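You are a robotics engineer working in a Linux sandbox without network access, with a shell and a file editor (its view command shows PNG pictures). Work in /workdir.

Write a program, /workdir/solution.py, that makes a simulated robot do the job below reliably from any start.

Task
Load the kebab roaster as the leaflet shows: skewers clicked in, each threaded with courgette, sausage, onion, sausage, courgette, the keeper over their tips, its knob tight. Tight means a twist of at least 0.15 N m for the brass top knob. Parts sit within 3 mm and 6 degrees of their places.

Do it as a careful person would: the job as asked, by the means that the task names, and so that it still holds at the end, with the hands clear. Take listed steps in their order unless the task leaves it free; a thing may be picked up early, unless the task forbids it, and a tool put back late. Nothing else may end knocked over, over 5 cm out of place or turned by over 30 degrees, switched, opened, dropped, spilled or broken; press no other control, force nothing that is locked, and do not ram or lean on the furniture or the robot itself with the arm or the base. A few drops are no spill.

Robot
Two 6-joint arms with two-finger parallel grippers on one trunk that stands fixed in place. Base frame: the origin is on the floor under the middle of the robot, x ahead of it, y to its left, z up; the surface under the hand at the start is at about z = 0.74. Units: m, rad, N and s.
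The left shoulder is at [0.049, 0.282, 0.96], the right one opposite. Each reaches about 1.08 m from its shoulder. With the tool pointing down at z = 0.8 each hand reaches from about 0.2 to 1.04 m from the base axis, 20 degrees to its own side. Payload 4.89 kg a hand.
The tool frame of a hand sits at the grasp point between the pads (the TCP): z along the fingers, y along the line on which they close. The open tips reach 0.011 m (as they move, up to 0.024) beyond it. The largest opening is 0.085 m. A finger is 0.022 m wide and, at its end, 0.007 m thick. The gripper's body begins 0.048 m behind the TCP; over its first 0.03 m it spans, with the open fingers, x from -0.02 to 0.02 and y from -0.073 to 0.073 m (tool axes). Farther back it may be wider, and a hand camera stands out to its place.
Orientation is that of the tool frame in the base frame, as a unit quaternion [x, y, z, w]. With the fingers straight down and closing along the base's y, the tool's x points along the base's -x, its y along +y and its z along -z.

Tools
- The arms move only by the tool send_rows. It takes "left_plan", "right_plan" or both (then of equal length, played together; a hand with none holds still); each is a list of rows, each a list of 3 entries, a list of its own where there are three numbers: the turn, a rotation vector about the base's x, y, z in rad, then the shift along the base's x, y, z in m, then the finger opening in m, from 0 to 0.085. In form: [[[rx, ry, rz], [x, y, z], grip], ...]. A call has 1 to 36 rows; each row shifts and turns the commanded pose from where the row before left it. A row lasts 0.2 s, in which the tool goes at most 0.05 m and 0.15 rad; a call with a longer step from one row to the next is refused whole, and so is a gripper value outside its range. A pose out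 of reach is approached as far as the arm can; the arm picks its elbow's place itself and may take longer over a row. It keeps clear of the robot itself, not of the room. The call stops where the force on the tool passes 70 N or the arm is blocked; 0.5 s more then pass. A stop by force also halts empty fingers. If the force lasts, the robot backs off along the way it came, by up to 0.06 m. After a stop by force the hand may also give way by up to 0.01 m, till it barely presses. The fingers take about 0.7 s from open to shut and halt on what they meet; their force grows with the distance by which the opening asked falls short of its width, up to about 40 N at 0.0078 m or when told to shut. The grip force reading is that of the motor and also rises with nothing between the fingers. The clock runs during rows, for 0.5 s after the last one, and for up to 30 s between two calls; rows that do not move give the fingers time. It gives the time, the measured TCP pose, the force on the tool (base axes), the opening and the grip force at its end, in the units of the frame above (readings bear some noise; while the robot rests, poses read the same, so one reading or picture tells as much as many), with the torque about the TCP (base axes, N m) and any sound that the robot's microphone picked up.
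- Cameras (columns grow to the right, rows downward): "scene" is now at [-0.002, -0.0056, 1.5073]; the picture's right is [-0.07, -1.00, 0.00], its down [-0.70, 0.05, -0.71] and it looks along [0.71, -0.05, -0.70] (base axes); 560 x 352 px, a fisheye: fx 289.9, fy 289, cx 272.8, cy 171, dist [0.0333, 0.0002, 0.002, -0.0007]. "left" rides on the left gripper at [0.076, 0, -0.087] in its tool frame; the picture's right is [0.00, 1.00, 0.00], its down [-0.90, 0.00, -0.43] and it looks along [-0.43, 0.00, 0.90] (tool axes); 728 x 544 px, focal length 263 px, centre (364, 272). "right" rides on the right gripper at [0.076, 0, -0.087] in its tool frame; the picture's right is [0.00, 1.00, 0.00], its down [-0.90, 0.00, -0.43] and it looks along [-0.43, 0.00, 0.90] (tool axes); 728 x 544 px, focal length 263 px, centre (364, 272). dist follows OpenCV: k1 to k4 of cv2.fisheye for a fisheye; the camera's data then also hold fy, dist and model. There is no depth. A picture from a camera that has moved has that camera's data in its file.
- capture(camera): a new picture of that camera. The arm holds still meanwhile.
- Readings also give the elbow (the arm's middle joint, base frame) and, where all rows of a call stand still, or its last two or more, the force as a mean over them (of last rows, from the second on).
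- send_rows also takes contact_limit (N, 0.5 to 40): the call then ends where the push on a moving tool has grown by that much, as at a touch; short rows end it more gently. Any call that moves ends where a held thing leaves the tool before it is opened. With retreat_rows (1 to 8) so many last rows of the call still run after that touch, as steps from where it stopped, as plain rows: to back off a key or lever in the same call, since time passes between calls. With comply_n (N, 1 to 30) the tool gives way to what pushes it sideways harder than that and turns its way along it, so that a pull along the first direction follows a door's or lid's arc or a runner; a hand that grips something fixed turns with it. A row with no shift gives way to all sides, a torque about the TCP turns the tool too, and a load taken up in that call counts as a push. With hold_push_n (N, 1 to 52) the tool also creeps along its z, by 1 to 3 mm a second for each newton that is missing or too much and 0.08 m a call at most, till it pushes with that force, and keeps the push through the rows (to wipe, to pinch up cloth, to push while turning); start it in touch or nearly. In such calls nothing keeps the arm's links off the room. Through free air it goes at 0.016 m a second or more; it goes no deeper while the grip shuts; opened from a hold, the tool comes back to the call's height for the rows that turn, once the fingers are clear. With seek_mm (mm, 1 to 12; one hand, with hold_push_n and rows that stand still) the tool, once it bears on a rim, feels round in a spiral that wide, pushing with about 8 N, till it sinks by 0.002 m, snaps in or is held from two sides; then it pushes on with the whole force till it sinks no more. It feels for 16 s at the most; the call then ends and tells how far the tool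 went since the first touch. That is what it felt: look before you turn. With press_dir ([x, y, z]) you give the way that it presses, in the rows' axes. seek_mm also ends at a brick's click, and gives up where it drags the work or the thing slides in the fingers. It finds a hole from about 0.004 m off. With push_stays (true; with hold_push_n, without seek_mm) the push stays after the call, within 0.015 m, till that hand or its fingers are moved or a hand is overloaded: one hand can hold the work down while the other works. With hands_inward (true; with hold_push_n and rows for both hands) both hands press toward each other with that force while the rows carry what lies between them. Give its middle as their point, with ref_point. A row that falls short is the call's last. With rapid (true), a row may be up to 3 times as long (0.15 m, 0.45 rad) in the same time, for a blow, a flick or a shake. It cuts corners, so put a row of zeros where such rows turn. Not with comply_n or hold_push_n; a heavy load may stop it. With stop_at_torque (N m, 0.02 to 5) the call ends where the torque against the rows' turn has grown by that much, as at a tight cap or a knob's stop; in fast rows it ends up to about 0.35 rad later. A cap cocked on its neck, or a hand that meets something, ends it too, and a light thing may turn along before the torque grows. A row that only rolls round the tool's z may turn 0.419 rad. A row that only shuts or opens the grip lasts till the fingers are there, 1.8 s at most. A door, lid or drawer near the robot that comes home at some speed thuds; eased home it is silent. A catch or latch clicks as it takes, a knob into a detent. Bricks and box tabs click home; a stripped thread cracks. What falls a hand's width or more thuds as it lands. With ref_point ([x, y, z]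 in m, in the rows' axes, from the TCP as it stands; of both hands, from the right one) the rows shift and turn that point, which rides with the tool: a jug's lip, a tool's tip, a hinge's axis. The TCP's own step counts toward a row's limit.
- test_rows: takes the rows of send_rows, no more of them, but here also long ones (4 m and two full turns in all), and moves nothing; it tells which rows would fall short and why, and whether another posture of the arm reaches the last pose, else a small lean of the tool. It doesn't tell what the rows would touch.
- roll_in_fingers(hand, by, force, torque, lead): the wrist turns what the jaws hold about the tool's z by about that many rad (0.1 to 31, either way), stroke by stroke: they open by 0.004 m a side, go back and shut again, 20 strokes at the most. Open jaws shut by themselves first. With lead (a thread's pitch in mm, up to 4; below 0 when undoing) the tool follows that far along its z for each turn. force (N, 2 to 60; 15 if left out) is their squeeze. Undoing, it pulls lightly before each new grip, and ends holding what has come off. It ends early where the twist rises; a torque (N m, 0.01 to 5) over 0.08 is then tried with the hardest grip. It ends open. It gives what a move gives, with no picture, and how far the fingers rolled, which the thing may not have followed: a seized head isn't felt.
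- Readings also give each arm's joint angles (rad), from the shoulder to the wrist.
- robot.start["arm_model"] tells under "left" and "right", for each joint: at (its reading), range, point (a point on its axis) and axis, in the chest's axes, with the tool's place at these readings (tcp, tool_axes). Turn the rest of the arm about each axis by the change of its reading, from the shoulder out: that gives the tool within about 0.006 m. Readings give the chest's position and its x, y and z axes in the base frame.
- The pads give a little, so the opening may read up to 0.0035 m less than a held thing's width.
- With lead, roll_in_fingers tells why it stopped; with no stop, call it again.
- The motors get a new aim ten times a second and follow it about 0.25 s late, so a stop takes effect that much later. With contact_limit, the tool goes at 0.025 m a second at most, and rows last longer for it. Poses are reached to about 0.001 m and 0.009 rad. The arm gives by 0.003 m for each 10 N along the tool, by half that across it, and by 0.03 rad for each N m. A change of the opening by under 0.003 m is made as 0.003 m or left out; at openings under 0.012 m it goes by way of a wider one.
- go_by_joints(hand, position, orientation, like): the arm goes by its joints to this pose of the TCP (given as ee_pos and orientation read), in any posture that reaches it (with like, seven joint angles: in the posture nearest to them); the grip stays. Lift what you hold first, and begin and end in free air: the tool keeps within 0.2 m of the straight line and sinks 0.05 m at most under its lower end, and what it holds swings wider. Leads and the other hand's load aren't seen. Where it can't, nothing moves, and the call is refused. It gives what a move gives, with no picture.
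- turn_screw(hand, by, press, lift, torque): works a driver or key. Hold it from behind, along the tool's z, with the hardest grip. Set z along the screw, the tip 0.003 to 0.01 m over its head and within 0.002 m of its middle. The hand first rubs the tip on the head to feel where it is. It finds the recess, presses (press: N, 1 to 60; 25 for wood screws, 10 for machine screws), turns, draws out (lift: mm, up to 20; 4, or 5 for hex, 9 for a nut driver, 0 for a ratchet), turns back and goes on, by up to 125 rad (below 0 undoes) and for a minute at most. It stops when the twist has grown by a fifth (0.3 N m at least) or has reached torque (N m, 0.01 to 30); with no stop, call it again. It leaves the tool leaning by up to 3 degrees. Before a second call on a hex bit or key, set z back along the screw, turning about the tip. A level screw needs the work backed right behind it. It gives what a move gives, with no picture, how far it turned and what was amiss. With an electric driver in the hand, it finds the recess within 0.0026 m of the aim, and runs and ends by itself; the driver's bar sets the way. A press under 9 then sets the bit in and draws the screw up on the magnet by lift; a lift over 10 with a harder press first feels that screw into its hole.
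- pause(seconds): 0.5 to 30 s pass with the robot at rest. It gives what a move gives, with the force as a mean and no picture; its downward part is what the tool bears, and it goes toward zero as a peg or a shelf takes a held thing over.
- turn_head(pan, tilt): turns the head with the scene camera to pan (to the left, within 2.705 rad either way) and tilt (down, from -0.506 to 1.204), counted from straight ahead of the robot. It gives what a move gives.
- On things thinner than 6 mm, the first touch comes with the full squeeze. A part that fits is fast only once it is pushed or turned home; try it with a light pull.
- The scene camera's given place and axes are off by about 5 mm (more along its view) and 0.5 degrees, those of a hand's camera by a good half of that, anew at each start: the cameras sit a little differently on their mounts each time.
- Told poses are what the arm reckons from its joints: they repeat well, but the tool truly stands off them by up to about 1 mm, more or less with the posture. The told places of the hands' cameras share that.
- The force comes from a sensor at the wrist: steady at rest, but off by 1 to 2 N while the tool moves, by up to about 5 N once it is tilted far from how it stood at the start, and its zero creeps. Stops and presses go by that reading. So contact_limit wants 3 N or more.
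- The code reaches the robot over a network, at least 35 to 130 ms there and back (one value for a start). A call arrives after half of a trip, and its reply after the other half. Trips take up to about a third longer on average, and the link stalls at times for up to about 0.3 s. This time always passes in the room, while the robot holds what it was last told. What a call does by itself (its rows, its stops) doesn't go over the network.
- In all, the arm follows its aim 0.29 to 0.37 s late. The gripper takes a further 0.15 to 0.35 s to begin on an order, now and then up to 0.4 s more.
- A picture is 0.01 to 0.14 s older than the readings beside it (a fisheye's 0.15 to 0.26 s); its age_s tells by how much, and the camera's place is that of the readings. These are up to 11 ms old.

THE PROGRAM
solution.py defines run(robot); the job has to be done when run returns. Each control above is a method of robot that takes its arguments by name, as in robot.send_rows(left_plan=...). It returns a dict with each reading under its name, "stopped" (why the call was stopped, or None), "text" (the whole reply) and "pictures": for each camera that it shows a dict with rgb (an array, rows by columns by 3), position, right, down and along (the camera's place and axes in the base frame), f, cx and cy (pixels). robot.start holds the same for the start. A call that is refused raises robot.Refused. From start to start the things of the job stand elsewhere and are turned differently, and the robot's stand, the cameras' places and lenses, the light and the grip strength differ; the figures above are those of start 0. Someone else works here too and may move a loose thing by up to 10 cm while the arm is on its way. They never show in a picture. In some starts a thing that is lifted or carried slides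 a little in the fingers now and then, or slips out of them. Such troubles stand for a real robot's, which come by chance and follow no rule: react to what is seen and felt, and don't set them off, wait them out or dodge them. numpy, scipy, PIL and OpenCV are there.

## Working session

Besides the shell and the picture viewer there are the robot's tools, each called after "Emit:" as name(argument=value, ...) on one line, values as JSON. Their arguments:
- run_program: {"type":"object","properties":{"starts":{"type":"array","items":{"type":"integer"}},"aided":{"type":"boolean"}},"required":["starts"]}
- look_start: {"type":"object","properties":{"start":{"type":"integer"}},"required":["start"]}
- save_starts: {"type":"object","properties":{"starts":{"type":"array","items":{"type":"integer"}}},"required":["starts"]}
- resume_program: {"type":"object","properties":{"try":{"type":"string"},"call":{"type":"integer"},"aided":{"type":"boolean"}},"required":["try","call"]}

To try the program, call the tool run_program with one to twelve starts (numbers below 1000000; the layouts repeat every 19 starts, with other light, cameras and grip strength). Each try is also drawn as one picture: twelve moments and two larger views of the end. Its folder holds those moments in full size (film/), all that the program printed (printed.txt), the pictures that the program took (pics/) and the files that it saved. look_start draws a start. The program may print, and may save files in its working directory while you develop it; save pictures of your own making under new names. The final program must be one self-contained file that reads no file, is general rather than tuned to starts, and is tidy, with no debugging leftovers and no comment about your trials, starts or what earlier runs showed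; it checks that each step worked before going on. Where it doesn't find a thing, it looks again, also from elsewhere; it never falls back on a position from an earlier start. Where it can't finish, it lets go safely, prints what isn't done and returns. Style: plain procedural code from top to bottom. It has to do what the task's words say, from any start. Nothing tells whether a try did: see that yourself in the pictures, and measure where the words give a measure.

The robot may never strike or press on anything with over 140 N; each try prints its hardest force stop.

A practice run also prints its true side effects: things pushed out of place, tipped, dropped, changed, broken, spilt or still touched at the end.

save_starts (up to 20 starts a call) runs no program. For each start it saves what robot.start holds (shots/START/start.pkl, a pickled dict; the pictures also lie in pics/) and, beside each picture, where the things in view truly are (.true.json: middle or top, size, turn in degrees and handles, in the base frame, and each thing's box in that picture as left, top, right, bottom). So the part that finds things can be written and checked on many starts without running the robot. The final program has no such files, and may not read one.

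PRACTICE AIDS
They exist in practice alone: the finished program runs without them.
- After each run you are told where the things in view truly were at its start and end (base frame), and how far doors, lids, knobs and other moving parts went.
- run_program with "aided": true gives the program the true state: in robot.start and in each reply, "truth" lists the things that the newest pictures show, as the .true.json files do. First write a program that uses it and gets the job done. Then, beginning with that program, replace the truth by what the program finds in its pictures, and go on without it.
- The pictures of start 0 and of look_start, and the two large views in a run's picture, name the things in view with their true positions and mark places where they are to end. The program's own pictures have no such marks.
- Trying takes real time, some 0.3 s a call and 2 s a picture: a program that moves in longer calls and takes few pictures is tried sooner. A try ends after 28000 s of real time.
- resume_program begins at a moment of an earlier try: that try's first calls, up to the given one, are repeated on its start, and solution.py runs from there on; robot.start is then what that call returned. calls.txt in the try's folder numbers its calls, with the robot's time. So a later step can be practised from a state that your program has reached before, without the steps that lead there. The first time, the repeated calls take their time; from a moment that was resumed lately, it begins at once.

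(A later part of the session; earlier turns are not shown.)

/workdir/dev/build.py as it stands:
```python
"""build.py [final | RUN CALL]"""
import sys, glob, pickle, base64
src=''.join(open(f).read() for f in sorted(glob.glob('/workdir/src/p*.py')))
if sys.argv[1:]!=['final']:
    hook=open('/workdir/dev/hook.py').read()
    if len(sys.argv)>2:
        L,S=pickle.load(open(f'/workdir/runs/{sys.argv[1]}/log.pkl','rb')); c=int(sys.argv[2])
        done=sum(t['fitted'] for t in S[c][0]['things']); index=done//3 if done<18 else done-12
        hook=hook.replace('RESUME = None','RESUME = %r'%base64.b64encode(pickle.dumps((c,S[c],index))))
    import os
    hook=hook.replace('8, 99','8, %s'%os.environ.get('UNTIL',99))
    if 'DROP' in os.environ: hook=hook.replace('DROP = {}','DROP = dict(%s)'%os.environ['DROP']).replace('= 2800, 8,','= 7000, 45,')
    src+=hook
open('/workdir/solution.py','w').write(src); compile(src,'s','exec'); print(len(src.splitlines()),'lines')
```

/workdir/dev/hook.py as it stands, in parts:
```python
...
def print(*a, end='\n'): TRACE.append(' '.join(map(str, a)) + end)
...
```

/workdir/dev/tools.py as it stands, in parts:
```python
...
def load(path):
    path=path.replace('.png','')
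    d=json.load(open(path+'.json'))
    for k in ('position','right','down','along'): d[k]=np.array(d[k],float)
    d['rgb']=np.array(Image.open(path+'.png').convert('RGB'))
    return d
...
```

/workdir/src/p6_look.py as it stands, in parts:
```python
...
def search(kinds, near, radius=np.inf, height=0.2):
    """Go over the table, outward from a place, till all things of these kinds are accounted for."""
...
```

View /workdir/v/retry_033.png

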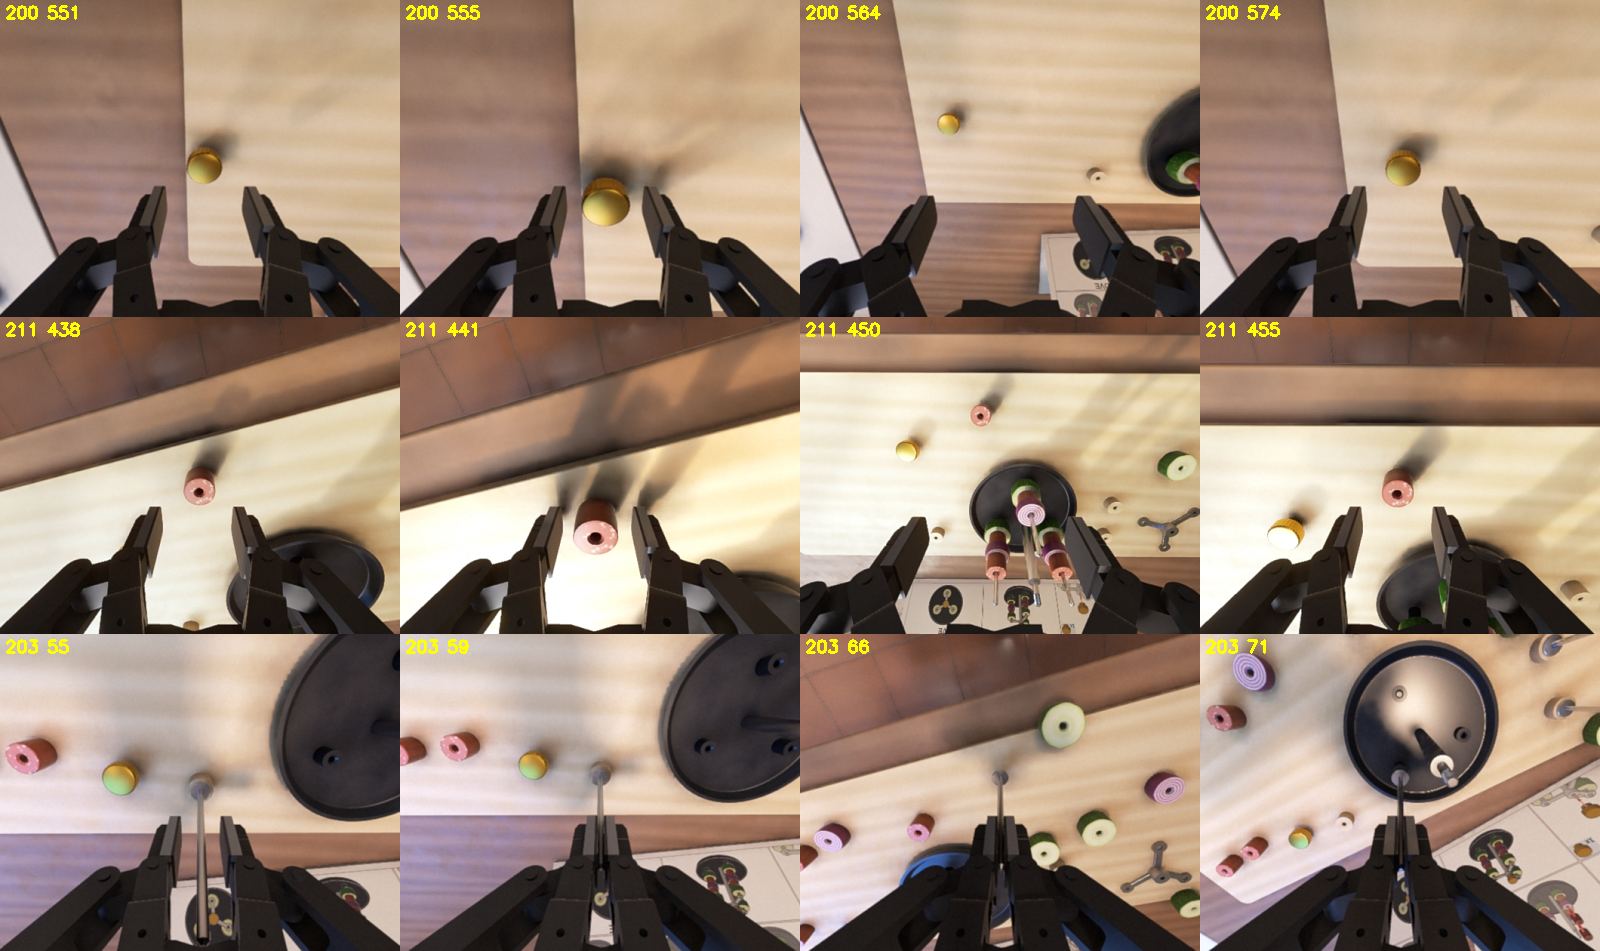

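```bash
cd /workdir && python3 - <<'E'
import glob,json,numpy as np,cv2
fs=sorted(glob.glob('runs/033_start205/pics/*.json'),key=lambda p:int(p.split('/')[-1].split('_')[0]))
P=np.array([json.load(open(f))['position'] for f in fs])
# longest run of near-identical camera places
best=(0,0)
for i in range(len(P)):
    j=i
    while j+1<len(P) and np.linalg.norm(P[j+1]-P[i])<0.03: j+=1
    if j-i>best[1]-best[0]: best=(i,j)
i,j=best
for k in range(i-2,j+9): print(fs[k].split('/')[-1],np.round(P[k],4))
sel=[i-1,i,i+1,i+2,i+5,j,j+1,j+2]
t=[]
for k in sel:
    im=cv2.resize(cv2.imread(fs[k][:-4]+'png')[170:390,254:474],(400,400),interpolation=cv2.INTER_CUBIC)
    cv2.putText(im,fs[k].split('/')[-1][:-5],(5,18),0,0.55,(0,255,255),2); t.append(im)
cv2.imwrite('v/retry_205.png',np.vstack([np.hstack(t[:4]),np.hstack(t[4:])]))
E
```

```text
219_right.json [ 0.4653 -0.2079  0.9153]
223_right.json [ 0.4655 -0.2089  0.8666]
227_right.json [ 0.6388 -0.0722  1.026 ]
232_right.json [ 0.6398 -0.0741  1.0278]
237_right.json [ 0.6386 -0.0743  1.0277]
241_right.json [ 0.6363 -0.0727  1.0272]
246_right.json [ 0.6401 -0.0754  1.0273]
250_right.json [ 0.6382 -0.0722  1.0281]
257_right.json [ 0.6359 -0.0746  1.028 ]
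264_right.json [ 0.6392 -0.075   1.0276]
268_right.json [ 0.639  -0.0769  1.0283]
272_right.json [ 0.6345 -0.0718  1.0275]
276_right.json [ 0.6346 -0.0709  1.0268]
278_right.json [ 0.6413 -0.0766  1.0285]
285_right.json [ 0.4345 -0.0531  0.8966]
291_right.json [0.5055 0.0031 0.9387]
293_right.json [ 0.4325 -0.073   0.9386]
296_right.json [ 0.5036 -0.1503  0.9387]
299_right.json [ 0.7008 -0.1891  1.0384]
301_right.json [ 0.6298 -0.1116  1.0388]
303_right.json [ 0.7019 -0.0353  1.0384]
306_right.json [ 0.5933 -0.4073  0.9149]
```

View /workdir/v/retry_205.png

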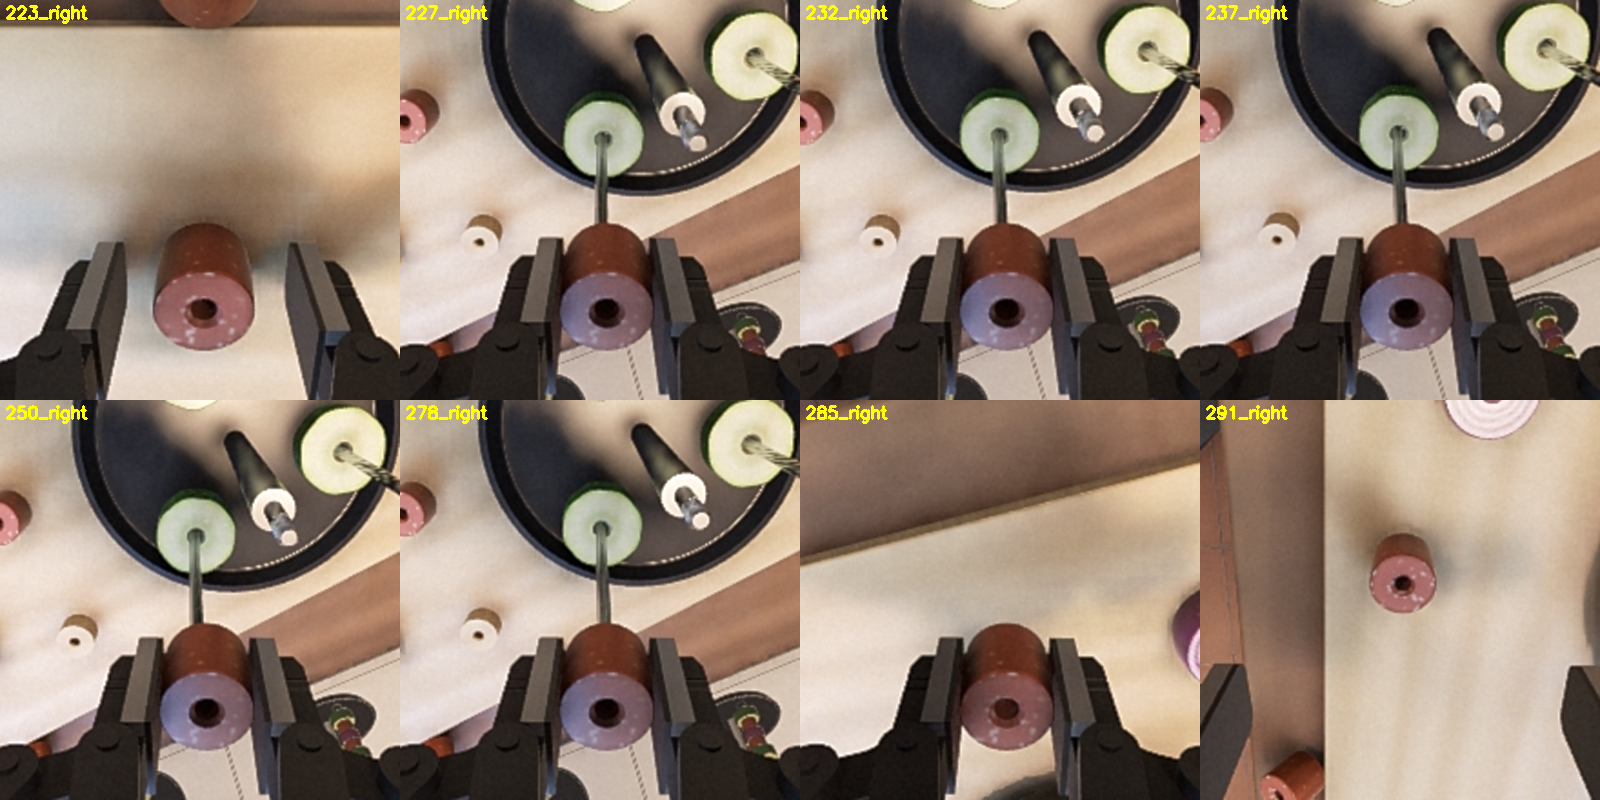

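```bash
cd /workdir && cp solution.py dev/final_033.py && python3 - <<'E'
import glob
fs=sorted(glob.glob('runs/033_start205/pics/*.png'),key=lambda p:int(p.split('/')[-1].split('_')[0]))
L=open('runs/033_start205/calls.txt').read().splitlines()
caps=[i for i,l in enumerate(L) if 'capture' in l]
print(len(fs),len(caps),[f.split('/')[-1] for f in fs[:5]])
off=len(fs)-len(caps)
k=[i for i,f in enumerate(fs) if '/227_' in f][0]-off
print('\n'.join(L[caps[k]-3:caps[k+12]+1]))
E
```

```text
139 136 ['000_scene.png', '000_left.png', '000_right.png', '006_scene.png', '008_left.png']
192 376.0 s send_rows
193 377.2 s send_rows
194 380.1 s send_rows
195 380.2 s capture
196 381.2 s send_rows
197 382.1 s send_rows
198 384.2 s send_rows
199 385.2 s send_rows
200 385.3 s capture
201 386.3 s send_rows
202 388.6 s send_rows
203 389.7 s send_rows
204 389.8 s capture
205 390.8 s send_rows
206 393.1 s send_rows
207 394.1 s send_rows
208 394.2 s capture
209 395.2 s send_rows
210 396.1 s send_rows
211 398.4 s send_rows
212 399.4 s send_rows
213 399.5 s capture
214 400.5 s send_rows
215 402.7 s send_rows
216 403.8 s send_rows
217 403.9 s capture
218 404.9 s send_rows
219 405.8 s send_rows
220 406.6 s send_rows
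221 409.1 s send_rows
222 410.2 s send_rows
223 410.3 s capture
224 411.3 s send_rows
225 412.1 s send_rows
226 413.0 s send_rows
227 413.9 s send_rows
228 416.0 s send_rows
229 417.1 s send_rows
230 417.2 s capture
231 418.2 s send_rows
232 420.5 s send_rows
233 421.5 s send_rows
234 421.6 s capture
235 422.6 s send_rows
236 423.5 s send_rows
237 424.4 s send_rows
238 424.5 s capture
239 425.5 s send_rows
240 427.8 s send_rows
241 428.6 s send_rows
242 428.7 s capture
243 429.7 s send_rows
244 429.8 s capture
245 430.8 s send_rows
246 432.9 s send_rows
247 434.0 s send_rows
248 435.5 s send_rows
249 438.4 s send_rows
250 438.5 s capture
```

```bash
cd /workdir && cat > solution.py <<'E'
import numpy as np
from scipy.spatial.transform import Rotation
def run(robot):
    r=robot.start; g=0.022
    R=Rotation.from_quat(r['right_orientation']).as_matrix(); p0=np.array(r['right_ee_pos']); print(p0,R.round(3).tolist())
    def show(tag,r): print(tag,(1000*(np.array(r['right_ee_pos'])-p0)@np.column_stack([R[:,0],R[:,1],[0,0,1]])).round(1),(np.array(r['right_wrist_force'])@R).round(1),str(r['stopped'])[:40])
    z=[[0,0,0],[0,0,0],g]
    show('start',robot.send_rows(right_plan=[z]*3))
    for dx,dy in ((0,0),(0,-1.4),(0,1.4),(0,-2.5),(0,2.5),(1.5,-1.4),(-1.5,-1.4)):
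        for _ in range(2):
            r=robot.send_rows(right_plan=[z]); d=p0+0.001*(dx*R[:,0]+dy*R[:,1])-np.array(r['right_ee_pos'])
            robot.send_rows(right_plan=[[[0,0,0],d.tolist(),g],z])
        r=robot.send_rows(right_plan=[[[0,0,0],[0,0,-0.002],g]]*10,contact_limit=4); show(f'{dx} {dy}',r)
        r=robot.send_rows(right_plan=[z]*3); show('   rest',r)
        robot.send_rows(right_plan=[[[0,0,0],[0,0,(p0[2]-r['right_ee_pos'][2])/2],g]]*2)
E
```

```text
(no output)
```

Emit:
resume_program(try="033_start205", call=197)

```text
start 205: the program ran to its end; ended at 442 s after 50 calls; force stops 0; side effects: roaster sausage6 is still touched; picture: runs/034_start205/film.png
truly, at the start (base frame, m): courgette round middle [0.603, 0.307, 0.762], turned 151.0 degrees; courgette round middle [0.526, 0.209, 0.762], turned -79.0 degrees; courgette round middle [0.465, 0.119, 0.758], turned 104.0 degrees; sausage chunk middle [0.542, -0.21, 0.764], turned -37.0 degrees; sausage chunk middle [0.459, -0.208, 0.757], turned -88.0 degrees; sausage chunk middle [0.811, -0.318, 0.757], turned -168.0 degrees; red onion round middle [0.794, -0.194, 0.76], turned -105.0 degrees; red onion round middle [0.652, 0.17, 0.76], turned -45.0 degrees; red onion round middle [0.535, -0.001, 0.76], turned 51.0 degrees; sausage chunk middle [0.647, -0.206, 0.764], turned -71.0 degrees; sausage chunk middle [0.67, -0.408, 0.764], turned -28.0 degrees; sausage chunk middle [0.477, -0.516, 0.757], turned -19.0 degrees; courgette round middle [0.697, 0.353, 0.762], turned 48.0 degrees; courgette round middle [0.601, 0.098, 0.762], turned -118.0 degrees; courgette round middle [0.756, 0.152, 0.762], turned -86.0 degrees; three-armed keeper middle [0.747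, 0.259, 0.759], turned -179.0 degrees
truly, at the end (base frame, m): courgette round middle [0.705, -0.11, 0.789], turned -104.0 degrees; courgette round middle [0.705, -0.028, 0.789], turned 180.0 degrees; courgette round middle [0.465, 0.119, 0.758], turned 104.0 degrees; sausage chunk middle [0.706, -0.113, 0.924], turned -68.0 degrees; sausage chunk middle [0.459, -0.208, 0.757], turned -88.0 degrees; sausage chunk middle [0.811, -0.318, 0.757], turned -168.0 degrees; red onion round middle [0.794, -0.194, 0.76], turned -105.0 degrees; red onion round middle [0.652, 0.17, 0.76], turned -45.0 degrees; red onion round middle [0.535, -0.001, 0.76], turned 51.0 degrees; sausage chunk middle [0.647, -0.206, 0.764], turned -71.0 degrees; sausage chunk middle [0.67, -0.408, 0.764], turned -28.0 degrees; courgette round middle [0.697, 0.353, 0.762], turned 48.0 degrees; courgette round middle [0.633, -0.07, 0.789], turned -117.0 degrees; courgette round middle [0.756, 0.152, 0.762], turned -86.0 degrees; three-armed keeper middle [0.747, 0.259, 0.759], turned -179.0 degrees; skewer middle [0.633, -0.07, 0.833], turned -90.0 degrees
[ 0.7046 -0.1107  0.9385] [[-0.856, 0.517, -0.007], [0.516, 0.856, 0.027], [0.02, 0.019, -1.0]]
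start [0.1 0.1 0. ] [0.2 0.5 0. ] None
0 0 [ -1.   -0.8 -20. ] [-0.2  0.2 -1.2] None
   rest [ -1.1  -0.9 -20.1] [-0.3  0.3 -0.9] None
0 -1.4 [ -0.9  -2.  -19.8] [ 0.6  0.8 -0.4] None
   rest [ -1.   -2.  -19.7] [ 0.4  0.8 -0.4] None
0 1.4 [-0.8  1.6 -8.2] [ 0.4 -0.2 -0.9] stopped in row 6 (right hand): the force
   rest [-0.8  1.6 -8.1] [ 0.4  0.  -0.6] None
0 -2.5 [  0.2  -2.6 -10.6] [0.  1.2 0.4] stopped in row 8 (right hand): the force
   rest [  0.2  -2.6 -10.6] [0.2 1.1 0.2] None
0 2.5 [-0.9  1.7 -8. ] [ 0.6 -0.8 -1.5] stopped in row 6 (right hand): the force
   rest [-0.6  2.1 -7.6] [ 0.1 -0.7 -1.5] None
1.5 -1.4 [  0.5  -1.3 -10.4] [-0.4  0.3 -0. ] stopped in row 8 (right hand): the force
   rest [  0.8  -1.3 -10. ] [ 0.7  0.4 -0.7] None
-1.5 -1.4 [ -2.   -1.7 -10.4] [ 0.3  0.2 -1. ] stopped in row 7 (right hand): the force
   rest [ -1.9  -1.7 -10.4] [ 0.3  0.3 -0.5] None
```

```bash
cd /workdir && python3 dev/build.py final && cmp solution.py dev/final_033.py && echo restored; cat dev/pokes.py; ls runs | grep -E "^(023|028)"; python3 - <<'E'
import glob,re,collections
C=collections.Counter(); rows=[]
for f in sorted(glob.glob('runs/028_*/trace.txt')+glob.glob('runs/023_*/trace.txt')):
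    kind=None; z=[]; inl=False
    for l in open(f):
        m=re.search(r'CARRY (\w+)',l)
        if m: kind=m.group(1); z=[]
        if "'contact_limit': 4" in l and 'stopped in' in l and kind in('courgette','sausage','onion'):
            z.append(float(re.search(r' z ([\d.]+)',l).group(1)))
        if ' lowered' in l or 'would not go' in l:
            if kind in('courgette','sausage','onion'):
                z=[v for v in z if v>0.88]; C[len(z)]+=1
                if len(z)>1: rows.append((f[5:17],kind,[round(1000*(v-0.9),1) for v in z]))
            z=[]
print(sorted(C.items()))
for r in rows: print(r)
E
```

```text
1621 lines
restored
import re,glob,sys,collections
C=collections.defaultdict(collections.Counter); rows=[]
for f in sorted(glob.glob('runs/%s_*/trace.txt'%sys.argv[1])):
    kind=None;n=0;zs=[]
    for l in open(f):
        m=re.search(r'CARRY (\w+)',l)
        if m: kind=m[1]
        m=re.search(r' pick (\w+) .*tilt (\d+)',l)
        if m: n=0;zs=[];hand=m[1];tilt=m[2]
        m=re.search(r"contact_limit': 4\} stopped in row (\d+).* z (\S+)",l)
        if m and float(m[2])>0.85: n+=1;zs.append(m[2])
        m=re.search(r'lowered .*yaw (\S+) lean (\d+)',l)
        if m:
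            C[kind][n]+=1
            if n>1: rows.append((f[5:17],kind,hand,'tilt',tilt,'yaw',m[1],'lean',m[2],zs))
for k in C: print(k,sorted(C[k].items()))
for r in rows: print(*r)
023_start30
023_start31
023_start32
023_start34
023_start35
023_start36
023_start37
023_start38
023_start39
023_start40
023_start41
023_start61
028_start100
028_start101
028_start102
028_start103
028_start104
028_start105
028_start106
028_start107
028_start108
028_start109
028_start110
028_start111
[(0, 282), (1, 31), (3, 2), (8, 1)]
('028_start101', 'onion', [27.1, 27.0, 28.7])
('028_start103', 'sausage', [29.5, 29.4, 30.0])
('028_start106', 'onion', [25.8, 26.6, 27.8, 26.0, 26.2, 26.6, 29.0, 25.8])
```

Emit:
run_program(starts=[212,213,214,215,216,217,218,300,401,502,603,704], aided=false)

```text
start 212: the program ran to its end; ended at 1205 s after 524 calls; force stops 0; side effects: none; picture: runs/035_start212/film.png
truly, at the start (base frame, m): courgette round middle [0.579, 0.319, 0.759], turned 175.0 degrees; courgette round middle [0.488, 0.209, 0.762], turned -37.0 degrees; courgette round middle [0.601, 0.084, 0.762], turned 177.0 degrees; sausage chunk middle [0.479, -0.492, 0.764], turned 86.0 degrees; sausage chunk middle [0.678, -0.464, 0.764], turned -162.0 degrees; sausage chunk middle [0.602, -0.364, 0.764], turned -98.0 degrees; red onion round middle [0.525, -0.254, 0.76], turned -166.0 degrees; red onion round middle [0.534, -0.131, 0.76], turned -128.0 degrees; red onion round middle [0.539, 0.02, 0.76], turned 108.0 degrees; sausage chunk middle [0.668, -0.368, 0.764], turned -85.0 degrees; sausage chunk middle [0.639, -0.237, 0.764], turned -74.0 degrees; sausage chunk middle [0.816, -0.363, 0.753], turned -87.0 degrees; courgette round middle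 [0.785, 0.154, 0.762], turned 113.0 degrees; courgette round middle [0.719, 0.153, 0.762], turned 7.0 degrees; courgette round middle [0.46, 0.316, 0.757], turned -71.0 degrees; three-armed keeper middle [0.715, 0.297, 0.759], turned 117.0 degrees
truly, at the end (base frame, m): courgette round middle [0.634, -0.12, 0.874], turned 79.0 degrees; courgette round middle [0.705, -0.079, 0.789], turned 41.0 degrees; courgette round middle [0.705, -0.162, 0.789], turned 146.0 degrees; sausage chunk middle [0.704, -0.161, 0.811], turned 54.0 degrees; sausage chunk middle [0.705, -0.161, 0.852], turned -58.0 degrees; sausage chunk middle [0.706, -0.078, 0.811], turned -75.0 degrees; red onion round middle [0.705, -0.161, 0.831], turned -60.0 degrees; red onion round middle [0.705, -0.078, 0.831], turned 124.0 degrees; red onion round middle [0.633, -0.12, 0.831], turned 103.0 degrees; sausage chunk middle [0.633, -0.121, 0.811], turned -81.0 degrees; sausage chunk middle [0.705, -0.078, 0.852], turned 121.0 degrees; sausage chunk middle [0.633, -0.121, 0.852], turned -90.0 degrees; courgette round middle [0.705, -0.162, 0.874], turned 83.0 degrees; courgette round middle [0.633, -0.119, 0.789], turned 9.0 degrees; courgette round middle [0.705, -0.078, 0.874], turned -14.0 degrees; three-armed keeper middle [0.687, -0.109, 0.901], turned 150.0 degrees
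Trying again: the hand was stopped as it rose.
The roaster is loaded and its knob is tight.

start 213: the program ran to its end; ended at 1199 s after 497 calls; force stops 0; side effects: none; picture: runs/035_start213/film.png
truly, at the start (base frame, m): courgette round middle [0.719, 0.135, 0.762], turned 117.0 degrees; courgette round middle [0.845, 0.322, 0.762], turned -151.0 degrees; courgette round middle [0.956, 0.276, 0.758], turned 57.0 degrees; sausage chunk middle [0.809, -0.227, 0.764], turned 144.0 degrees; sausage chunk middle [0.711, -0.33, 0.764], turned -31.0 degrees; sausage chunk middle [0.732, -0.515, 0.757], turned -81.0 degrees; red onion round middle [0.876, -0.323, 0.76], turned 2.0 degrees; red onion round middle [0.688, -0.045, 0.76], turned 3.0 degrees; red onion round middle [0.74, 0.288, 0.76], turned 88.0 degrees; sausage chunk middle [0.811, -0.372, 0.764], turned 46.0 degrees; sausage chunk middle [0.781, -0.488, 0.764], turned 62.0 degrees; sausage chunk middle [0.919, -0.388, 0.764], turned -41.0 degrees; courgette round middle [0.94, 0.162, 0.762], turned -87.0 degrees; courgette round middle [0.753, 0.209, 0.762], turned -31.0 degrees; courgette round middle [0.645, 0.152, 0.762], turned 179.0 degrees; three-armed keeper middle [0.858, 0.22, 0.759], turned -90.0 degrees
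truly, at the end (base frame, m): courgette round middle [0.855, -0.029, 0.789], turned 1.0 degrees; courgette round middle [0.854, -0.029, 0.874], turned -76.0 degrees; courgette round middle [0.855, -0.111, 0.874], turned 26.0 degrees; sausage chunk middle [0.856, -0.111, 0.852], turned 113.0 degrees; sausage chunk middle [0.855, -0.112, 0.811], turned 74.0 degrees; sausage chunk middle [0.854, -0.029, 0.852], turned 68.0 degrees; red onion round middle [0.854, -0.029, 0.831], turned -105.0 degrees; red onion round middle [0.856, -0.112, 0.831], turned -27.0 degrees; red onion round middle [0.782, -0.07, 0.831], turned 87.0 degrees; sausage chunk middle [0.782, -0.07, 0.811], turned 43.0 degrees; sausage chunk middle [0.856, -0.028, 0.811], turned -58.0 degrees; sausage chunk middle [0.783, -0.07, 0.852], turned -41.0 degrees; courgette round middle [0.783, -0.07, 0.874], turned -88.0 degrees; courgette round middle [0.782, -0.07, 0.789], turned -14.0 degrees; courgette round middle [0.855, -0.111, 0.789], turned -76.0 degrees; three-armed keeper middle [0.819, -0.07, 0.901], turned -90.0 degrees
Trying again: the hand was stopped on its way.
The roaster is loaded and its knob is tight.

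start 214: the program ran to its end; ended at 1184 s after 522 calls; force stops 0; side effects: none; picture: runs/035_start214/film.png
truly, at the start (base frame, m): courgette round middle [0.579, 0.473, 0.757], turned -112.0 degrees; courgette round middle [0.529, 0.247, 0.762], turned 63.0 degrees; courgette round middle [0.624, 0.373, 0.762], turned -90.0 degrees; sausage chunk middle [0.5, -0.106, 0.754], turned -91.0 degrees; sausage chunk middle [0.62, -0.334, 0.764], turned 77.0 degrees; sausage chunk middle [0.537, -0.235, 0.764], turned -134.0 degrees; red onion round middle [0.692, -0.114, 0.76], turned 169.0 degrees; red onion round middle [0.606, -0.196, 0.76], turned 150.0 degrees; red onion round middle [0.674, 0.29, 0.76], turned 87.0 degrees; sausage chunk middle [0.792, -0.331, 0.764], turned 138.0 degrees; sausage chunk middle [0.736, -0.279, 0.764], turned 166.0 degrees; sausage chunk middle [0.787, -0.162, 0.764], turned -115.0 degrees; courgette round middle [0.644, 0.197, 0.762], turned -112.0 degrees; courgette round middle [0.821, 0.27, 0.762], turned -43.0 degrees; courgette round middle [0.843, 0.195, 0.762], turned 88.0 degrees; three-armed keeper middle [0.822, 0.388, 0.759], turned 43.0 degrees
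truly, at the end (base frame, m): courgette round middle [0.683, 0.03, 0.874], turned 175.0 degrees; courgette round middle [0.755, 0.071, 0.789], turned 94.0 degrees; courgette round middle [0.683, 0.031, 0.789], turned -121.0 degrees; sausage chunk middle [0.683, 0.031, 0.852], turned 119.0 degrees; sausage chunk middle [0.755, 0.072, 0.811], turned 102.0 degrees; sausage chunk middle [0.754, -0.012, 0.811], turned -168.0 degrees; red onion round middle [0.683, 0.03, 0.831], turned 155.0 degrees; red onion round middle [0.755, -0.011, 0.831], turned 120.0 degrees; red onion round middle [0.754, 0.072, 0.831], turned -19.0 degrees; sausage chunk middle [0.755, -0.011, 0.852], turned -118.0 degrees; sausage chunk middle [0.682, 0.03, 0.811], turned 164.0 degrees; sausage chunk middle [0.755, 0.072, 0.852], turned 4.0 degrees; courgette round middle [0.755, -0.012, 0.789], turned -138.0 degrees; courgette round middle [0.755, 0.072, 0.874], turned 15.0 degrees; courgette round middle [0.755, -0.011, 0.874], turned 58.0 degrees; three-armed keeper middle [0.736, 0.019, 0.901], turned 30.0 degrees
Trying again: the sausage is not where it was.
The roaster is loaded and its knob is tight.

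start 215: the program ran to its end; ended at 1296 s after 582 calls; force stops 0; side effects: none; picture: runs/035_start215/film.png
truly, at the start (base frame, m): courgette round middle [0.681, 0.34, 0.762], turned -73.0 degrees; courgette round middle [0.606, 0.177, 0.762], turned -22.0 degrees; courgette round middle [0.668, 0.25, 0.762], turned -145.0 degrees; sausage chunk middle [0.641, -0.48, 0.753], turned 174.0 degrees; sausage chunk middle [0.785, -0.32, 0.764], turned 155.0 degrees; sausage chunk middle [0.443, -0.204, 0.753], turned -95.0 degrees; red onion round middle [0.523, -0.133, 0.76], turned 3.0 degrees; red onion round middle [0.502, -0.048, 0.76], turned -74.0 degrees; red onion round middle [0.5, 0.062, 0.76], turned 11.0 degrees; sausage chunk middle [0.529, -0.222, 0.764], turned -98.0 degrees; sausage chunk middle [0.611, -0.361, 0.764], turned -12.0 degrees; sausage chunk middle [0.691, -0.28, 0.764], turned 172.0 degrees; courgette round middle [0.527, 0.303, 0.762], turned -2.0 degrees; courgette round middle [0.594, 0.328, 0.762], turned 71.0 degrees; courgette round middle [0.536, 0.425, 0.757], turned -91.0 degrees; three-armed keeper middle [0.76, 0.223, 0.759], turned 95.0 degrees
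truly, at the end (base frame, m): courgette round middle [0.704, 0.022, 0.874], turned -43.0 degrees; courgette round middle [0.633, -0.02, 0.789], turned -16.0 degrees; courgette round middle [0.704, -0.062, 0.874], turned -175.0 degrees; sausage chunk middle [0.632, -0.02, 0.852], turned 30.0 degrees; sausage chunk middle [0.705, -0.062, 0.852], turned -99.0 degrees; sausage chunk middle [0.705, 0.022, 0.852], turned 160.0 degrees; red onion round middle [0.704, -0.061, 0.831], turned 109.0 degrees; red onion round middle [0.633, -0.021, 0.831], turned -75.0 degrees; red onion round middle [0.704, 0.022, 0.831], turned 44.0 degrees; sausage chunk middle [0.705, -0.063, 0.811], turned -135.0 degrees; sausage chunk middle [0.704, 0.02, 0.811], turned -121.0 degrees; sausage chunk middle [0.633, -0.02, 0.811], turned 162.0 degrees; courgette round middle [0.705, 0.022, 0.789], turned 27.0 degrees; courgette round middle [0.704, -0.061, 0.789], turned -175.0 degrees; courgette round middle [0.632, -0.02, 0.874], turned -15.0 degrees; three-armed keeper middle [0.687, -0.01, 0.901], turned 150.0 degrees
Trying again: the skewer is not where it was.
Trying again: the hand was stopped as it rose.
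Trying again: the hand was stopped on its way.
The roaster is loaded and its knob is tight.

start 216: the program ran to its end; ended at 1103 s after 483 calls; force stops 0; side effects: none; picture: runs/035_start216/film.png
truly, at the start (base frame, m): courgette round middle [0.792, 0.433, 0.762], turned 39.0 degrees; courgette round middle [0.583, 0.413, 0.762], turned -4.0 degrees; courgette round middle [0.646, 0.262, 0.762], turned -82.0 degrees; sausage chunk middle [0.71, -0.269, 0.764], turned -15.0 degrees; sausage chunk middle [0.785, -0.128, 0.764], turned -108.0 degrees; sausage chunk middle [0.627, -0.396, 0.764], turned 138.0 degrees; red onion round middle [0.643, -0.143, 0.76], turned 133.0 degrees; red onion round middle [0.814, -0.185, 0.76], turned 28.0 degrees; red onion round middle [0.624, 0.069, 0.76], turned -144.0 degrees; sausage chunk middle [0.56, -0.077, 0.757], turned -70.0 degrees; sausage chunk middle [0.761, -0.225, 0.764], turned 100.0 degrees; sausage chunk middle [0.67, -0.212, 0.764], turned -38.0 degrees; courgette round middle [0.674, 0.43, 0.762], turned -73.0 degrees; courgette round middle [0.619, 0.34, 0.762], turned 131.0 degrees; courgette round middle [0.712, 0.183, 0.762], turned 97.0 degrees; three-armed keeper middle [0.846, 0.305, 0.759], turned -11.0 degrees
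truly, at the end (base frame, m): courgette round middle [0.733, 0.029, 0.874], turned 40.0 degrees; courgette round middle [0.804, 0.071, 0.789], turned -87.0 degrees; courgette round middle [0.733, 0.029, 0.789], turned -77.0 degrees; sausage chunk middle [0.733, 0.028, 0.811], turned -15.0 degrees; sausage chunk middle [0.733, 0.028, 0.852], turned -107.0 degrees; sausage chunk middle [0.805, -0.013, 0.811], turned -126.0 degrees; red onion round middle [0.804, -0.012, 0.831], turned -118.0 degrees; red onion round middle [0.733, 0.029, 0.831], turned -43.0 degrees; red onion round middle [0.804, 0.071, 0.831], turned 114.0 degrees; sausage chunk middle [0.805, 0.071, 0.852], turned -168.0 degrees; sausage chunk middle [0.805, -0.011, 0.852], turned -154.0 degrees; sausage chunk middle [0.805, 0.071, 0.811], turned -123.0 degrees; courgette round middle [0.804, 0.071, 0.874], turned -43.0 degrees; courgette round middle [0.805, -0.011, 0.789], turned -104.0 degrees; courgette round middle [0.805, -0.012, 0.874], turned 67.0 degrees; three-armed keeper middle [0.787, 0.019, 0.901], turned 30.0 degrees
The roaster is loaded and its knob is tight.

start 217: the program ran to its end; ended at 1288 s after 540 calls; force stops 0; side effects: none; picture: runs/035_start217/film.png
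truly, at the start (base frame, m): courgette round middle [0.603, 0.458, 0.762], turned -8.0 degrees; courgette round middle [0.667, 0.253, 0.762], turned 173.0 degrees; courgette round middle [0.554, 0.05, 0.762], turned 112.0 degrees; sausage chunk middle [0.776, -0.305, 0.764], turned -50.0 degrees; sausage chunk middle [0.765, -0.157, 0.764], turned -142.0 degrees; sausage chunk middle [0.594, -0.084, 0.764], turned -55.0 degrees; red onion round middle [0.84, -0.165, 0.76], turned -153.0 degrees; red onion round middle [0.738, -0.087, 0.76], turned 80.0 degrees; red onion round middle [0.577, 0.205, 0.76], turned -48.0 degrees; sausage chunk middle [0.664, -0.116, 0.764], turned -29.0 degrees; sausage chunk middle [0.876, 0.023, 0.754], turned 90.0 degrees; sausage chunk middle [0.552, -0.379, 0.753], turned 1.0 degrees; courgette round middle [0.708, 0.496, 0.762], turned 37.0 degrees; courgette round middle [0.587, 0.309, 0.762], turned 160.0 degrees; courgette round middle [0.837, 0.214, 0.762], turned 54.0 degrees; three-armed keeper middle [0.694, 0.389, 0.759], turned 175.0 degrees
truly, at the end (base frame, m): courgette round middle [0.754, 0.038, 0.789], turned 116.0 degrees; courgette round middle [0.755, 0.122, 0.874], turned -158.0 degrees; courgette round middle [0.683, 0.08, 0.789], turned 132.0 degrees; sausage chunk middle [0.682, 0.08, 0.811], turned -40.0 degrees; sausage chunk middle [0.754, 0.039, 0.852], turned -171.0 degrees; sausage chunk middle [0.754, 0.038, 0.811], turned -80.0 degrees; red onion round middle [0.683, 0.08, 0.831], turned -155.0 degrees; red onion round middle [0.755, 0.039, 0.831], turned -158.0 degrees; red onion round middle [0.755, 0.122, 0.831], turned -13.0 degrees; sausage chunk middle [0.755, 0.121, 0.811], turned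 -135.0 degrees; sausage chunk middle [0.683, 0.081, 0.852], turned 60.0 degrees; sausage chunk middle [0.755, 0.122, 0.852], turned -45.0 degrees; courgette round middle [0.755, 0.038, 0.874], turned -23.0 degrees; courgette round middle [0.754, 0.122, 0.789], turned 64.0 degrees; courgette round middle [0.683, 0.08, 0.874], turned 53.0 degrees; three-armed keeper middle [0.737, 0.09, 0.901], turned 150.0 degrees
Trying again: the knob is not where it was.
The roaster is loaded and its knob is tight.

start 218: the program ran to its end; ended at 1050 s after 481 calls; force stops 0; side effects: none; picture: runs/035_start218/film.png
truly, at the start (base frame, m): courgette round middle [0.538, 0.249, 0.762], turned -137.0 degrees; courgette round middle [0.787, 0.238, 0.762], turned -167.0 degrees; courgette round middle [0.602, 0.071, 0.762], turned -69.0 degrees; sausage chunk middle [0.697, -0.496, 0.764], turned -178.0 degrees; sausage chunk middle [0.711, -0.444, 0.764], turned 23.0 degrees; sausage chunk middle [0.546, -0.248, 0.764], turned -21.0 degrees; red onion round middle [0.575, -0.119, 0.76], turned 69.0 degrees; red onion round middle [0.564, -0.05, 0.76], turned 165.0 degrees; red onion round middle [0.694, -0.291, 0.76], turned -34.0 degrees; sausage chunk middle [0.749, -0.397, 0.764], turned 88.0 degrees; sausage chunk middle [0.557, -0.374, 0.764], turned -45.0 degrees; sausage chunk middle [0.836, -0.356, 0.764], turned -32.0 degrees; courgette round middle [0.513, 0.365, 0.757], turned 21.0 degrees; courgette round middle [0.737, 0.336, 0.762], turned -166.0 degrees; courgette round middle [0.672, 0.056, 0.762], turned -176.0 degrees; three-armed keeper middle [0.672, 0.192, 0.759], turned -11.0 degrees
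truly, at the end (base frame, m): courgette round middle [0.755, -0.029, 0.789], turned -100.0 degrees; courgette round middle [0.754, -0.112, 0.874], turned 163.0 degrees; courgette round middle [0.755, -0.112, 0.789], turned -103.0 degrees; sausage chunk middle [0.683, -0.07, 0.811], turned 130.0 degrees; sausage chunk middle [0.754, -0.111, 0.852], turned 114.0 degrees; sausage chunk middle [0.754, -0.029, 0.811], turned 19.0 degrees; red onion round middle [0.755, -0.111, 0.831], turned -143.0 degrees; red onion round middle [0.755, -0.028, 0.831], turned -164.0 degrees; red onion round middle [0.683, -0.07, 0.831], turned -42.0 degrees; sausage chunk middle [0.754, -0.029, 0.852], turned -16.0 degrees; sausage chunk middle [0.754, -0.111, 0.811], turned 58.0 degrees; sausage chunk middle [0.683, -0.07, 0.852], turned -32.0 degrees; courgette round middle [0.683, -0.07, 0.789], turned 47.0 degrees; courgette round middle [0.755, -0.029, 0.874], turned -136.0 degrees; courgette round middle [0.683, -0.07, 0.874], turned -162.0 degrees; three-armed keeper middle [0.737, -0.08, 0.901], turned 29.0 degrees
The roaster is loaded and its knob is tight.

start 300: the program ran to its end; ended at 1199 s after 513 calls; force stops 0; side effects: none; picture: runs/035_start300/film.png
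truly, at the start (base frame, m): courgette round middle [0.603, 0.307, 0.762], turned 151.0 degrees; courgette round middle [0.526, 0.209, 0.762], turned -79.0 degrees; courgette round middle [0.465, 0.119, 0.758], turned 104.0 degrees; sausage chunk middle [0.542, -0.21, 0.764], turned -37.0 degrees; sausage chunk middle [0.459, -0.209, 0.757], turned -88.0 degrees; red onion round middle [0.794, -0.194, 0.76], turned -106.0 degrees; red onion round middle [0.652, 0.17, 0.76], turned -46.0 degrees; red onion round middle [0.535, -0.001, 0.76], turned 51.0 degrees; sausage chunk middle [0.647, -0.206, 0.764], turned -71.0 degrees; sausage chunk middle [0.67, -0.408, 0.764], turned -28.0 degrees; sausage chunk middle [0.477, -0.516, 0.757], turned -19.0 degrees; courgette round middle [0.697, 0.353, 0.762], turned 48.0 degrees; courgette round middle [0.601, 0.098, 0.762], turned -118.0 degrees; courgette round middle [0.756, 0.152, 0.762], turned -86.0 degrees; three-armed keeper middle [0.747, 0.259, 0.759], turned -179.0 degrees; skewer middle [0.735, 0.08, 0.824], turned -90.0 degrees
truly, at the end (base frame, m): courgette round middle [0.705, -0.111, 0.789], turned -93.0 degrees; courgette round middle [0.705, -0.028, 0.789], turned -45.0 degrees; courgette round middle [0.705, -0.029, 0.874], turned 135.0 degrees; sausage chunk middle [0.704, -0.111, 0.811], turned -70.0 degrees; sausage chunk middle [0.705, -0.112, 0.852], turned 31.0 degrees; sausage chunk middle [0.633, -0.07, 0.852], turned -168.0 degrees; red onion round middle [0.633, -0.071, 0.831], turned -100.0 degrees; red onion round middle [0.704, -0.028, 0.831], turned -150.0 degrees; red onion round middle [0.704, -0.111, 0.831], turned 154.0 degrees; sausage chunk middle [0.704, -0.029, 0.811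], turned 148.0 degrees; sausage chunk middle [0.634, -0.07, 0.811], turned -12.0 degrees; sausage chunk middle [0.705, -0.029, 0.852], turned -55.0 degrees; courgette round middle [0.633, -0.07, 0.789], turned 44.0 degrees; courgette round middle [0.704, -0.111, 0.874], turned -135.0 degrees; courgette round middle [0.633, -0.07, 0.874], turned -70.0 degrees; three-armed keeper middle [0.687, -0.06, 0.901], turned 150.0 degrees
Trying again: the hand was stopped on its way.
Trying again: the sausage is not where it was.
Trying again: the hand was stopped on its way.
The roaster is loaded and its knob is tight.

start 401: the program ran to its end; ended at 1268 s after 524 calls; force stops 0; side effects: none; picture: runs/035_start401/film.png
truly, at the start (base frame, m): courgette round middle [0.646, 0.452, 0.762], turned 86.0 degrees; courgette round middle [0.712, 0.523, 0.757], turned -117.0 degrees; courgette round middle [0.629, 0.372, 0.762], turned -28.0 degrees; sausage chunk middle [0.74, -0.295, 0.764], turned -94.0 degrees; sausage chunk middle [0.509, -0.257, 0.757], turned -60.0 degrees; sausage chunk middle [0.51, -0.1, 0.757], turned 17.0 degrees; red onion round middle [0.678, -0.06, 0.76], turned -101.0 degrees; red onion round middle [0.596, -0.207, 0.76], turned 92.0 degrees; red onion round middle [0.555, 0.189, 0.76], turned 74.0 degrees; sausage chunk middle [0.875, -0.16, 0.753], turned -83.0 degrees; sausage chunk middle [0.737, -0.074, 0.764], turned -44.0 degrees; sausage chunk middle [0.576, -0.108, 0.764], turned -110.0 degrees; courgette round middle [0.571, 0.527, 0.756], turned 123.0 degrees; courgette round middle [0.648, 0.306, 0.762], turned 172.0 degrees; courgette round middle [0.655, 0.247, 0.762], turned -7.0 degrees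; three-armed keeper middle [0.783, 0.346, 0.759], turned 105.0 degrees
truly, at the end (base frame, m): courgette round middle [0.754, 0.122, 0.789], turned -52.0 degrees; courgette round middle [0.683, 0.081, 0.874], turned 167.0 degrees; courgette round middle [0.754, 0.039, 0.789], turned 114.0 degrees; sausage chunk middle [0.683, 0.08, 0.811], turned -97.0 degrees; sausage chunk middle [0.754, 0.122, 0.852], turned -21.0 degrees; sausage chunk middle [0.754, 0.038, 0.852], turned 122.0 degrees; red onion round middle [0.683, 0.081, 0.831], turned -113.0 degrees; red onion round middle [0.754, 0.039, 0.831], turned -163.0 degrees; red onion round middle [0.754, 0.121, 0.831], turned -29.0 degrees; sausage chunk middle [0.683, 0.081, 0.852], turned -162.0 degrees; sausage chunk middle [0.754, 0.121, 0.811], turned -164.0 degrees; sausage chunk middle [0.754, 0.039, 0.811], turned 5.0 degrees; courgette round middle [0.683, 0.08, 0.789], turned 41.0 degrees; courgette round middle [0.755, 0.039, 0.874], turned 141.0 degrees; courgette round middle [0.755, 0.122, 0.874], turned 78.0 degrees; three-armed keeper middle [0.737, 0.091, 0.901], turned 150.0 degrees
The roaster is loaded and its knob is tight.

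start 502: the program ran to its end; ended at 1385 s after 571 calls; force stops 0; side effects: none; picture: runs/035_start502/film.png
truly, at the start (base frame, m): courgette round middle [0.603, 0.458, 0.762], turned -8.0 degrees; courgette round middle [0.667, 0.253, 0.762], turned 173.0 degrees; courgette round middle [0.554, 0.05, 0.762], turned 112.0 degrees; sausage chunk middle [0.776, -0.305, 0.764], turned -50.0 degrees; sausage chunk middle [0.765, -0.157, 0.764], turned -142.0 degrees; sausage chunk middle [0.594, -0.084, 0.764], turned -55.0 degrees; red onion round middle [0.84, -0.165, 0.76], turned -153.0 degrees; red onion round middle [0.738, -0.087, 0.76], turned 80.0 degrees; red onion round middle [0.577, 0.205, 0.76], turned -48.0 degrees; sausage chunk middle [0.664, -0.116, 0.764], turned -29.0 degrees; sausage chunk middle [0.876, 0.023, 0.754], turned 90.0 degrees; sausage chunk middle [0.552, -0.379, 0.753], turned 1.0 degrees; courgette round middle [0.708, 0.496, 0.762], turned 37.0 degrees; courgette round middle [0.587, 0.309, 0.762], turned 160.0 degrees; courgette round middle [0.837, 0.214, 0.762], turned 54.0 degrees; three-armed keeper middle [0.694, 0.389, 0.759], turned 175.0 degrees
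truly, at the end (base frame, m): courgette round middle [0.754, 0.039, 0.789], turned 93.0 degrees; courgette round middle [0.755, 0.121, 0.874], turned -158.0 degrees; courgette round middle [0.683, 0.081, 0.789], turned 107.0 degrees; sausage chunk middle [0.682, 0.081, 0.811], turned -40.0 degrees; sausage chunk middle [0.754, 0.038, 0.852], turned -175.0 degrees; sausage chunk middle [0.754, 0.037, 0.811], turned -82.0 degrees; red onion round middle [0.683, 0.08, 0.831], turned -155.0 degrees; red onion round middle [0.753, 0.038, 0.831], turned -158.0 degrees; red onion round middle [0.754, 0.121, 0.831], turned -149.0 degrees; sausage chunk middle [0.754, 0.121, 0.811], turned -134.0 degrees; sausage chunk middle [0.683, 0.081, 0.852], turned 59.0 degrees; sausage chunk middle [0.754, 0.121, 0.852], turned -53.0 degrees; courgette round middle [0.755, 0.039, 0.874], turned -23.0 degrees; courgette round middle [0.754, 0.121, 0.789], turned 64.0 degrees; courgette round middle [0.683, 0.081, 0.874], turned 38.0 degrees; three-armed keeper middle [0.737, 0.09, 0.901], turned 149.0 degrees
Trying again: the sausage is not where it was.
The roaster is loaded and its knob is tight.

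start 603: the program ran to its end; ended at 1381 s after 599 calls; force stops 0; side effects: none; picture: runs/035_start603/film.png
truly, at the start (base frame, m): courgette round middle [0.578, 0.359, 0.762], turned 139.0 degrees; courgette round middle [0.565, 0.294, 0.758], turned 87.0 degrees; courgette round middle [0.726, 0.438, 0.762], turned 158.0 degrees; sausage chunk middle [0.623, -0.124, 0.764], turned 50.0 degrees; sausage chunk middle [0.548, -0.197, 0.753], turned 86.0 degrees; sausage chunk middle [0.842, -0.245, 0.764], turned 95.0 degrees; red onion round middle [0.776, -0.277, 0.76], turned 7.0 degrees; red onion round middle [0.632, -0.02, 0.76], turned 81.0 degrees; red onion round middle [0.766, -0.044, 0.76], turned -178.0 degrees; sausage chunk middle [0.808, -0.112, 0.764], turned -85.0 degrees; sausage chunk middle [0.577, -0.266, 0.764], turned -137.0 degrees; sausage chunk middle [0.71, -0.214, 0.764], turned 56.0 degrees; courgette round middle [0.789, 0.303, 0.762], turned -103.0 degrees; courgette round middle [0.566, 0.479, 0.759], turned -122.0 degrees; courgette round middle [0.698, 0.288, 0.762], turned 85.0 degrees; three-armed keeper middle [0.835, 0.417, 0.759], turned 47.0 degrees
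truly, at the end (base frame, m): courgette round middle [0.803, 0.12, 0.789], turned 127.0 degrees; courgette round middle [0.804, 0.12, 0.874], turned 116.0 degrees; courgette round middle [0.805, 0.038, 0.874], turned 129.0 degrees; sausage chunk middle [0.803, 0.12, 0.811], turned 72.0 degrees; sausage chunk middle [0.733, 0.078, 0.852], turned 107.0 degrees; sausage chunk middle [0.806, 0.038, 0.852], turned 65.0 degrees; red onion round middle [0.733, 0.078, 0.831], turned 11.0 degrees; red onion round middle [0.805, 0.121, 0.831], turned 109.0 degrees; red onion round middle [0.804, 0.038, 0.831], turned -64.0 degrees; sausage chunk middle [0.804, 0.121, 0.852], turned -125.0 degrees; sausage chunk middle [0.804, 0.038, 0.811], turned -145.0 degrees; sausage chunk middle [0.732, 0.078, 0.811], turned 53.0 degrees; courgette round middle [0.731, 0.079, 0.874], turned -118.0 degrees; courgette round middle [0.804, 0.037, 0.789], turned -158.0 degrees; courgette round middle [0.733, 0.078, 0.789], turned 102.0 degrees; three-armed keeper middle [0.768, 0.079, 0.901], turned -90.0 degrees
Trying again: the sausage is not where it was.
Trying again: the hand was stopped on its way.
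The roaster is loaded and its knob is tight.

start 704: the program ran to its end; ended at 1155 s after 516 calls; force stops 0; side effects: none; picture: runs/035_start704/film.png
truly, at the start (base frame, m): courgette round middle [0.803, 0.307, 0.759], turned 146.0 degrees; courgette round middle [0.466, 0.373, 0.759], turned -117.0 degrees; courgette round middle [0.5, 0.164, 0.762], turned 162.0 degrees; sausage chunk middle [0.778, -0.309, 0.764], turned 59.0 degrees; sausage chunk middle [0.658, -0.263, 0.764], turned -40.0 degrees; sausage chunk middle [0.645, -0.382, 0.764], turned 15.0 degrees; red onion round middle [0.581, -0.16, 0.76], turned 146.0 degrees; red onion round middle [0.515, 0.268, 0.76], turned -158.0 degrees; red onion round middle [0.493, -0.123, 0.76], turned -117.0 degrees; sausage chunk middle [0.781, -0.245, 0.764], turned 142.0 degrees; sausage chunk middle [0.483, -0.377, 0.764], turned 170.0 degrees; sausage chunk middle [0.728, -0.263, 0.764], turned 70.0 degrees; courgette round middle [0.557, 0.349, 0.762], turned 137.0 degrees; courgette round middle [0.551, -0.015, 0.762], turned 68.0 degrees; courgette round middle [0.623, 0.165, 0.762], turned -86.0 degrees; three-armed keeper middle [0.708, 0.27, 0.759], turned -90.0 degrees
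truly, at the end (base frame, m): courgette round middle [0.633, -0.02, 0.874], turned 145.0 degrees; courgette round middle [0.705, -0.062, 0.874], turned -151.0 degrees; courgette round middle [0.705, -0.062, 0.789], turned 138.0 degrees; sausage chunk middle [0.704, 0.021, 0.852], turned -1.0 degrees; sausage chunk middle [0.633, -0.02, 0.811], turned -48.0 degrees; sausage chunk middle [0.705, 0.021, 0.811], turned -90.0 degrees; red onion round middle [0.633, -0.02, 0.831], turned 145.0 degrees; red onion round middle [0.704, 0.021, 0.831], turned 85.0 degrees; red onion round middle [0.704, -0.061, 0.831], turned -12.0 degrees; sausage chunk middle [0.633, -0.02, 0.852], turned 141.0 degrees; sausage chunk middle [0.705, -0.061, 0.811], turned 135.0 degrees; sausage chunk middle [0.705, -0.061, 0.852], turned 40.0 degrees; courgette round middle [0.705, 0.021, 0.789], turned 161.0 degrees; courgette round middle [0.633, -0.02, 0.789], turned 72.0 degrees; courgette round middle [0.705, 0.022, 0.874], turned -56.0 degrees; three-armed keeper middle [0.669, -0.02, 0.901], turned -90.0 degrees
Trying again: the skewer is not where it was.
Trying again: the sausage is not where it was.
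The roaster is loaded and its knob is tight.
```

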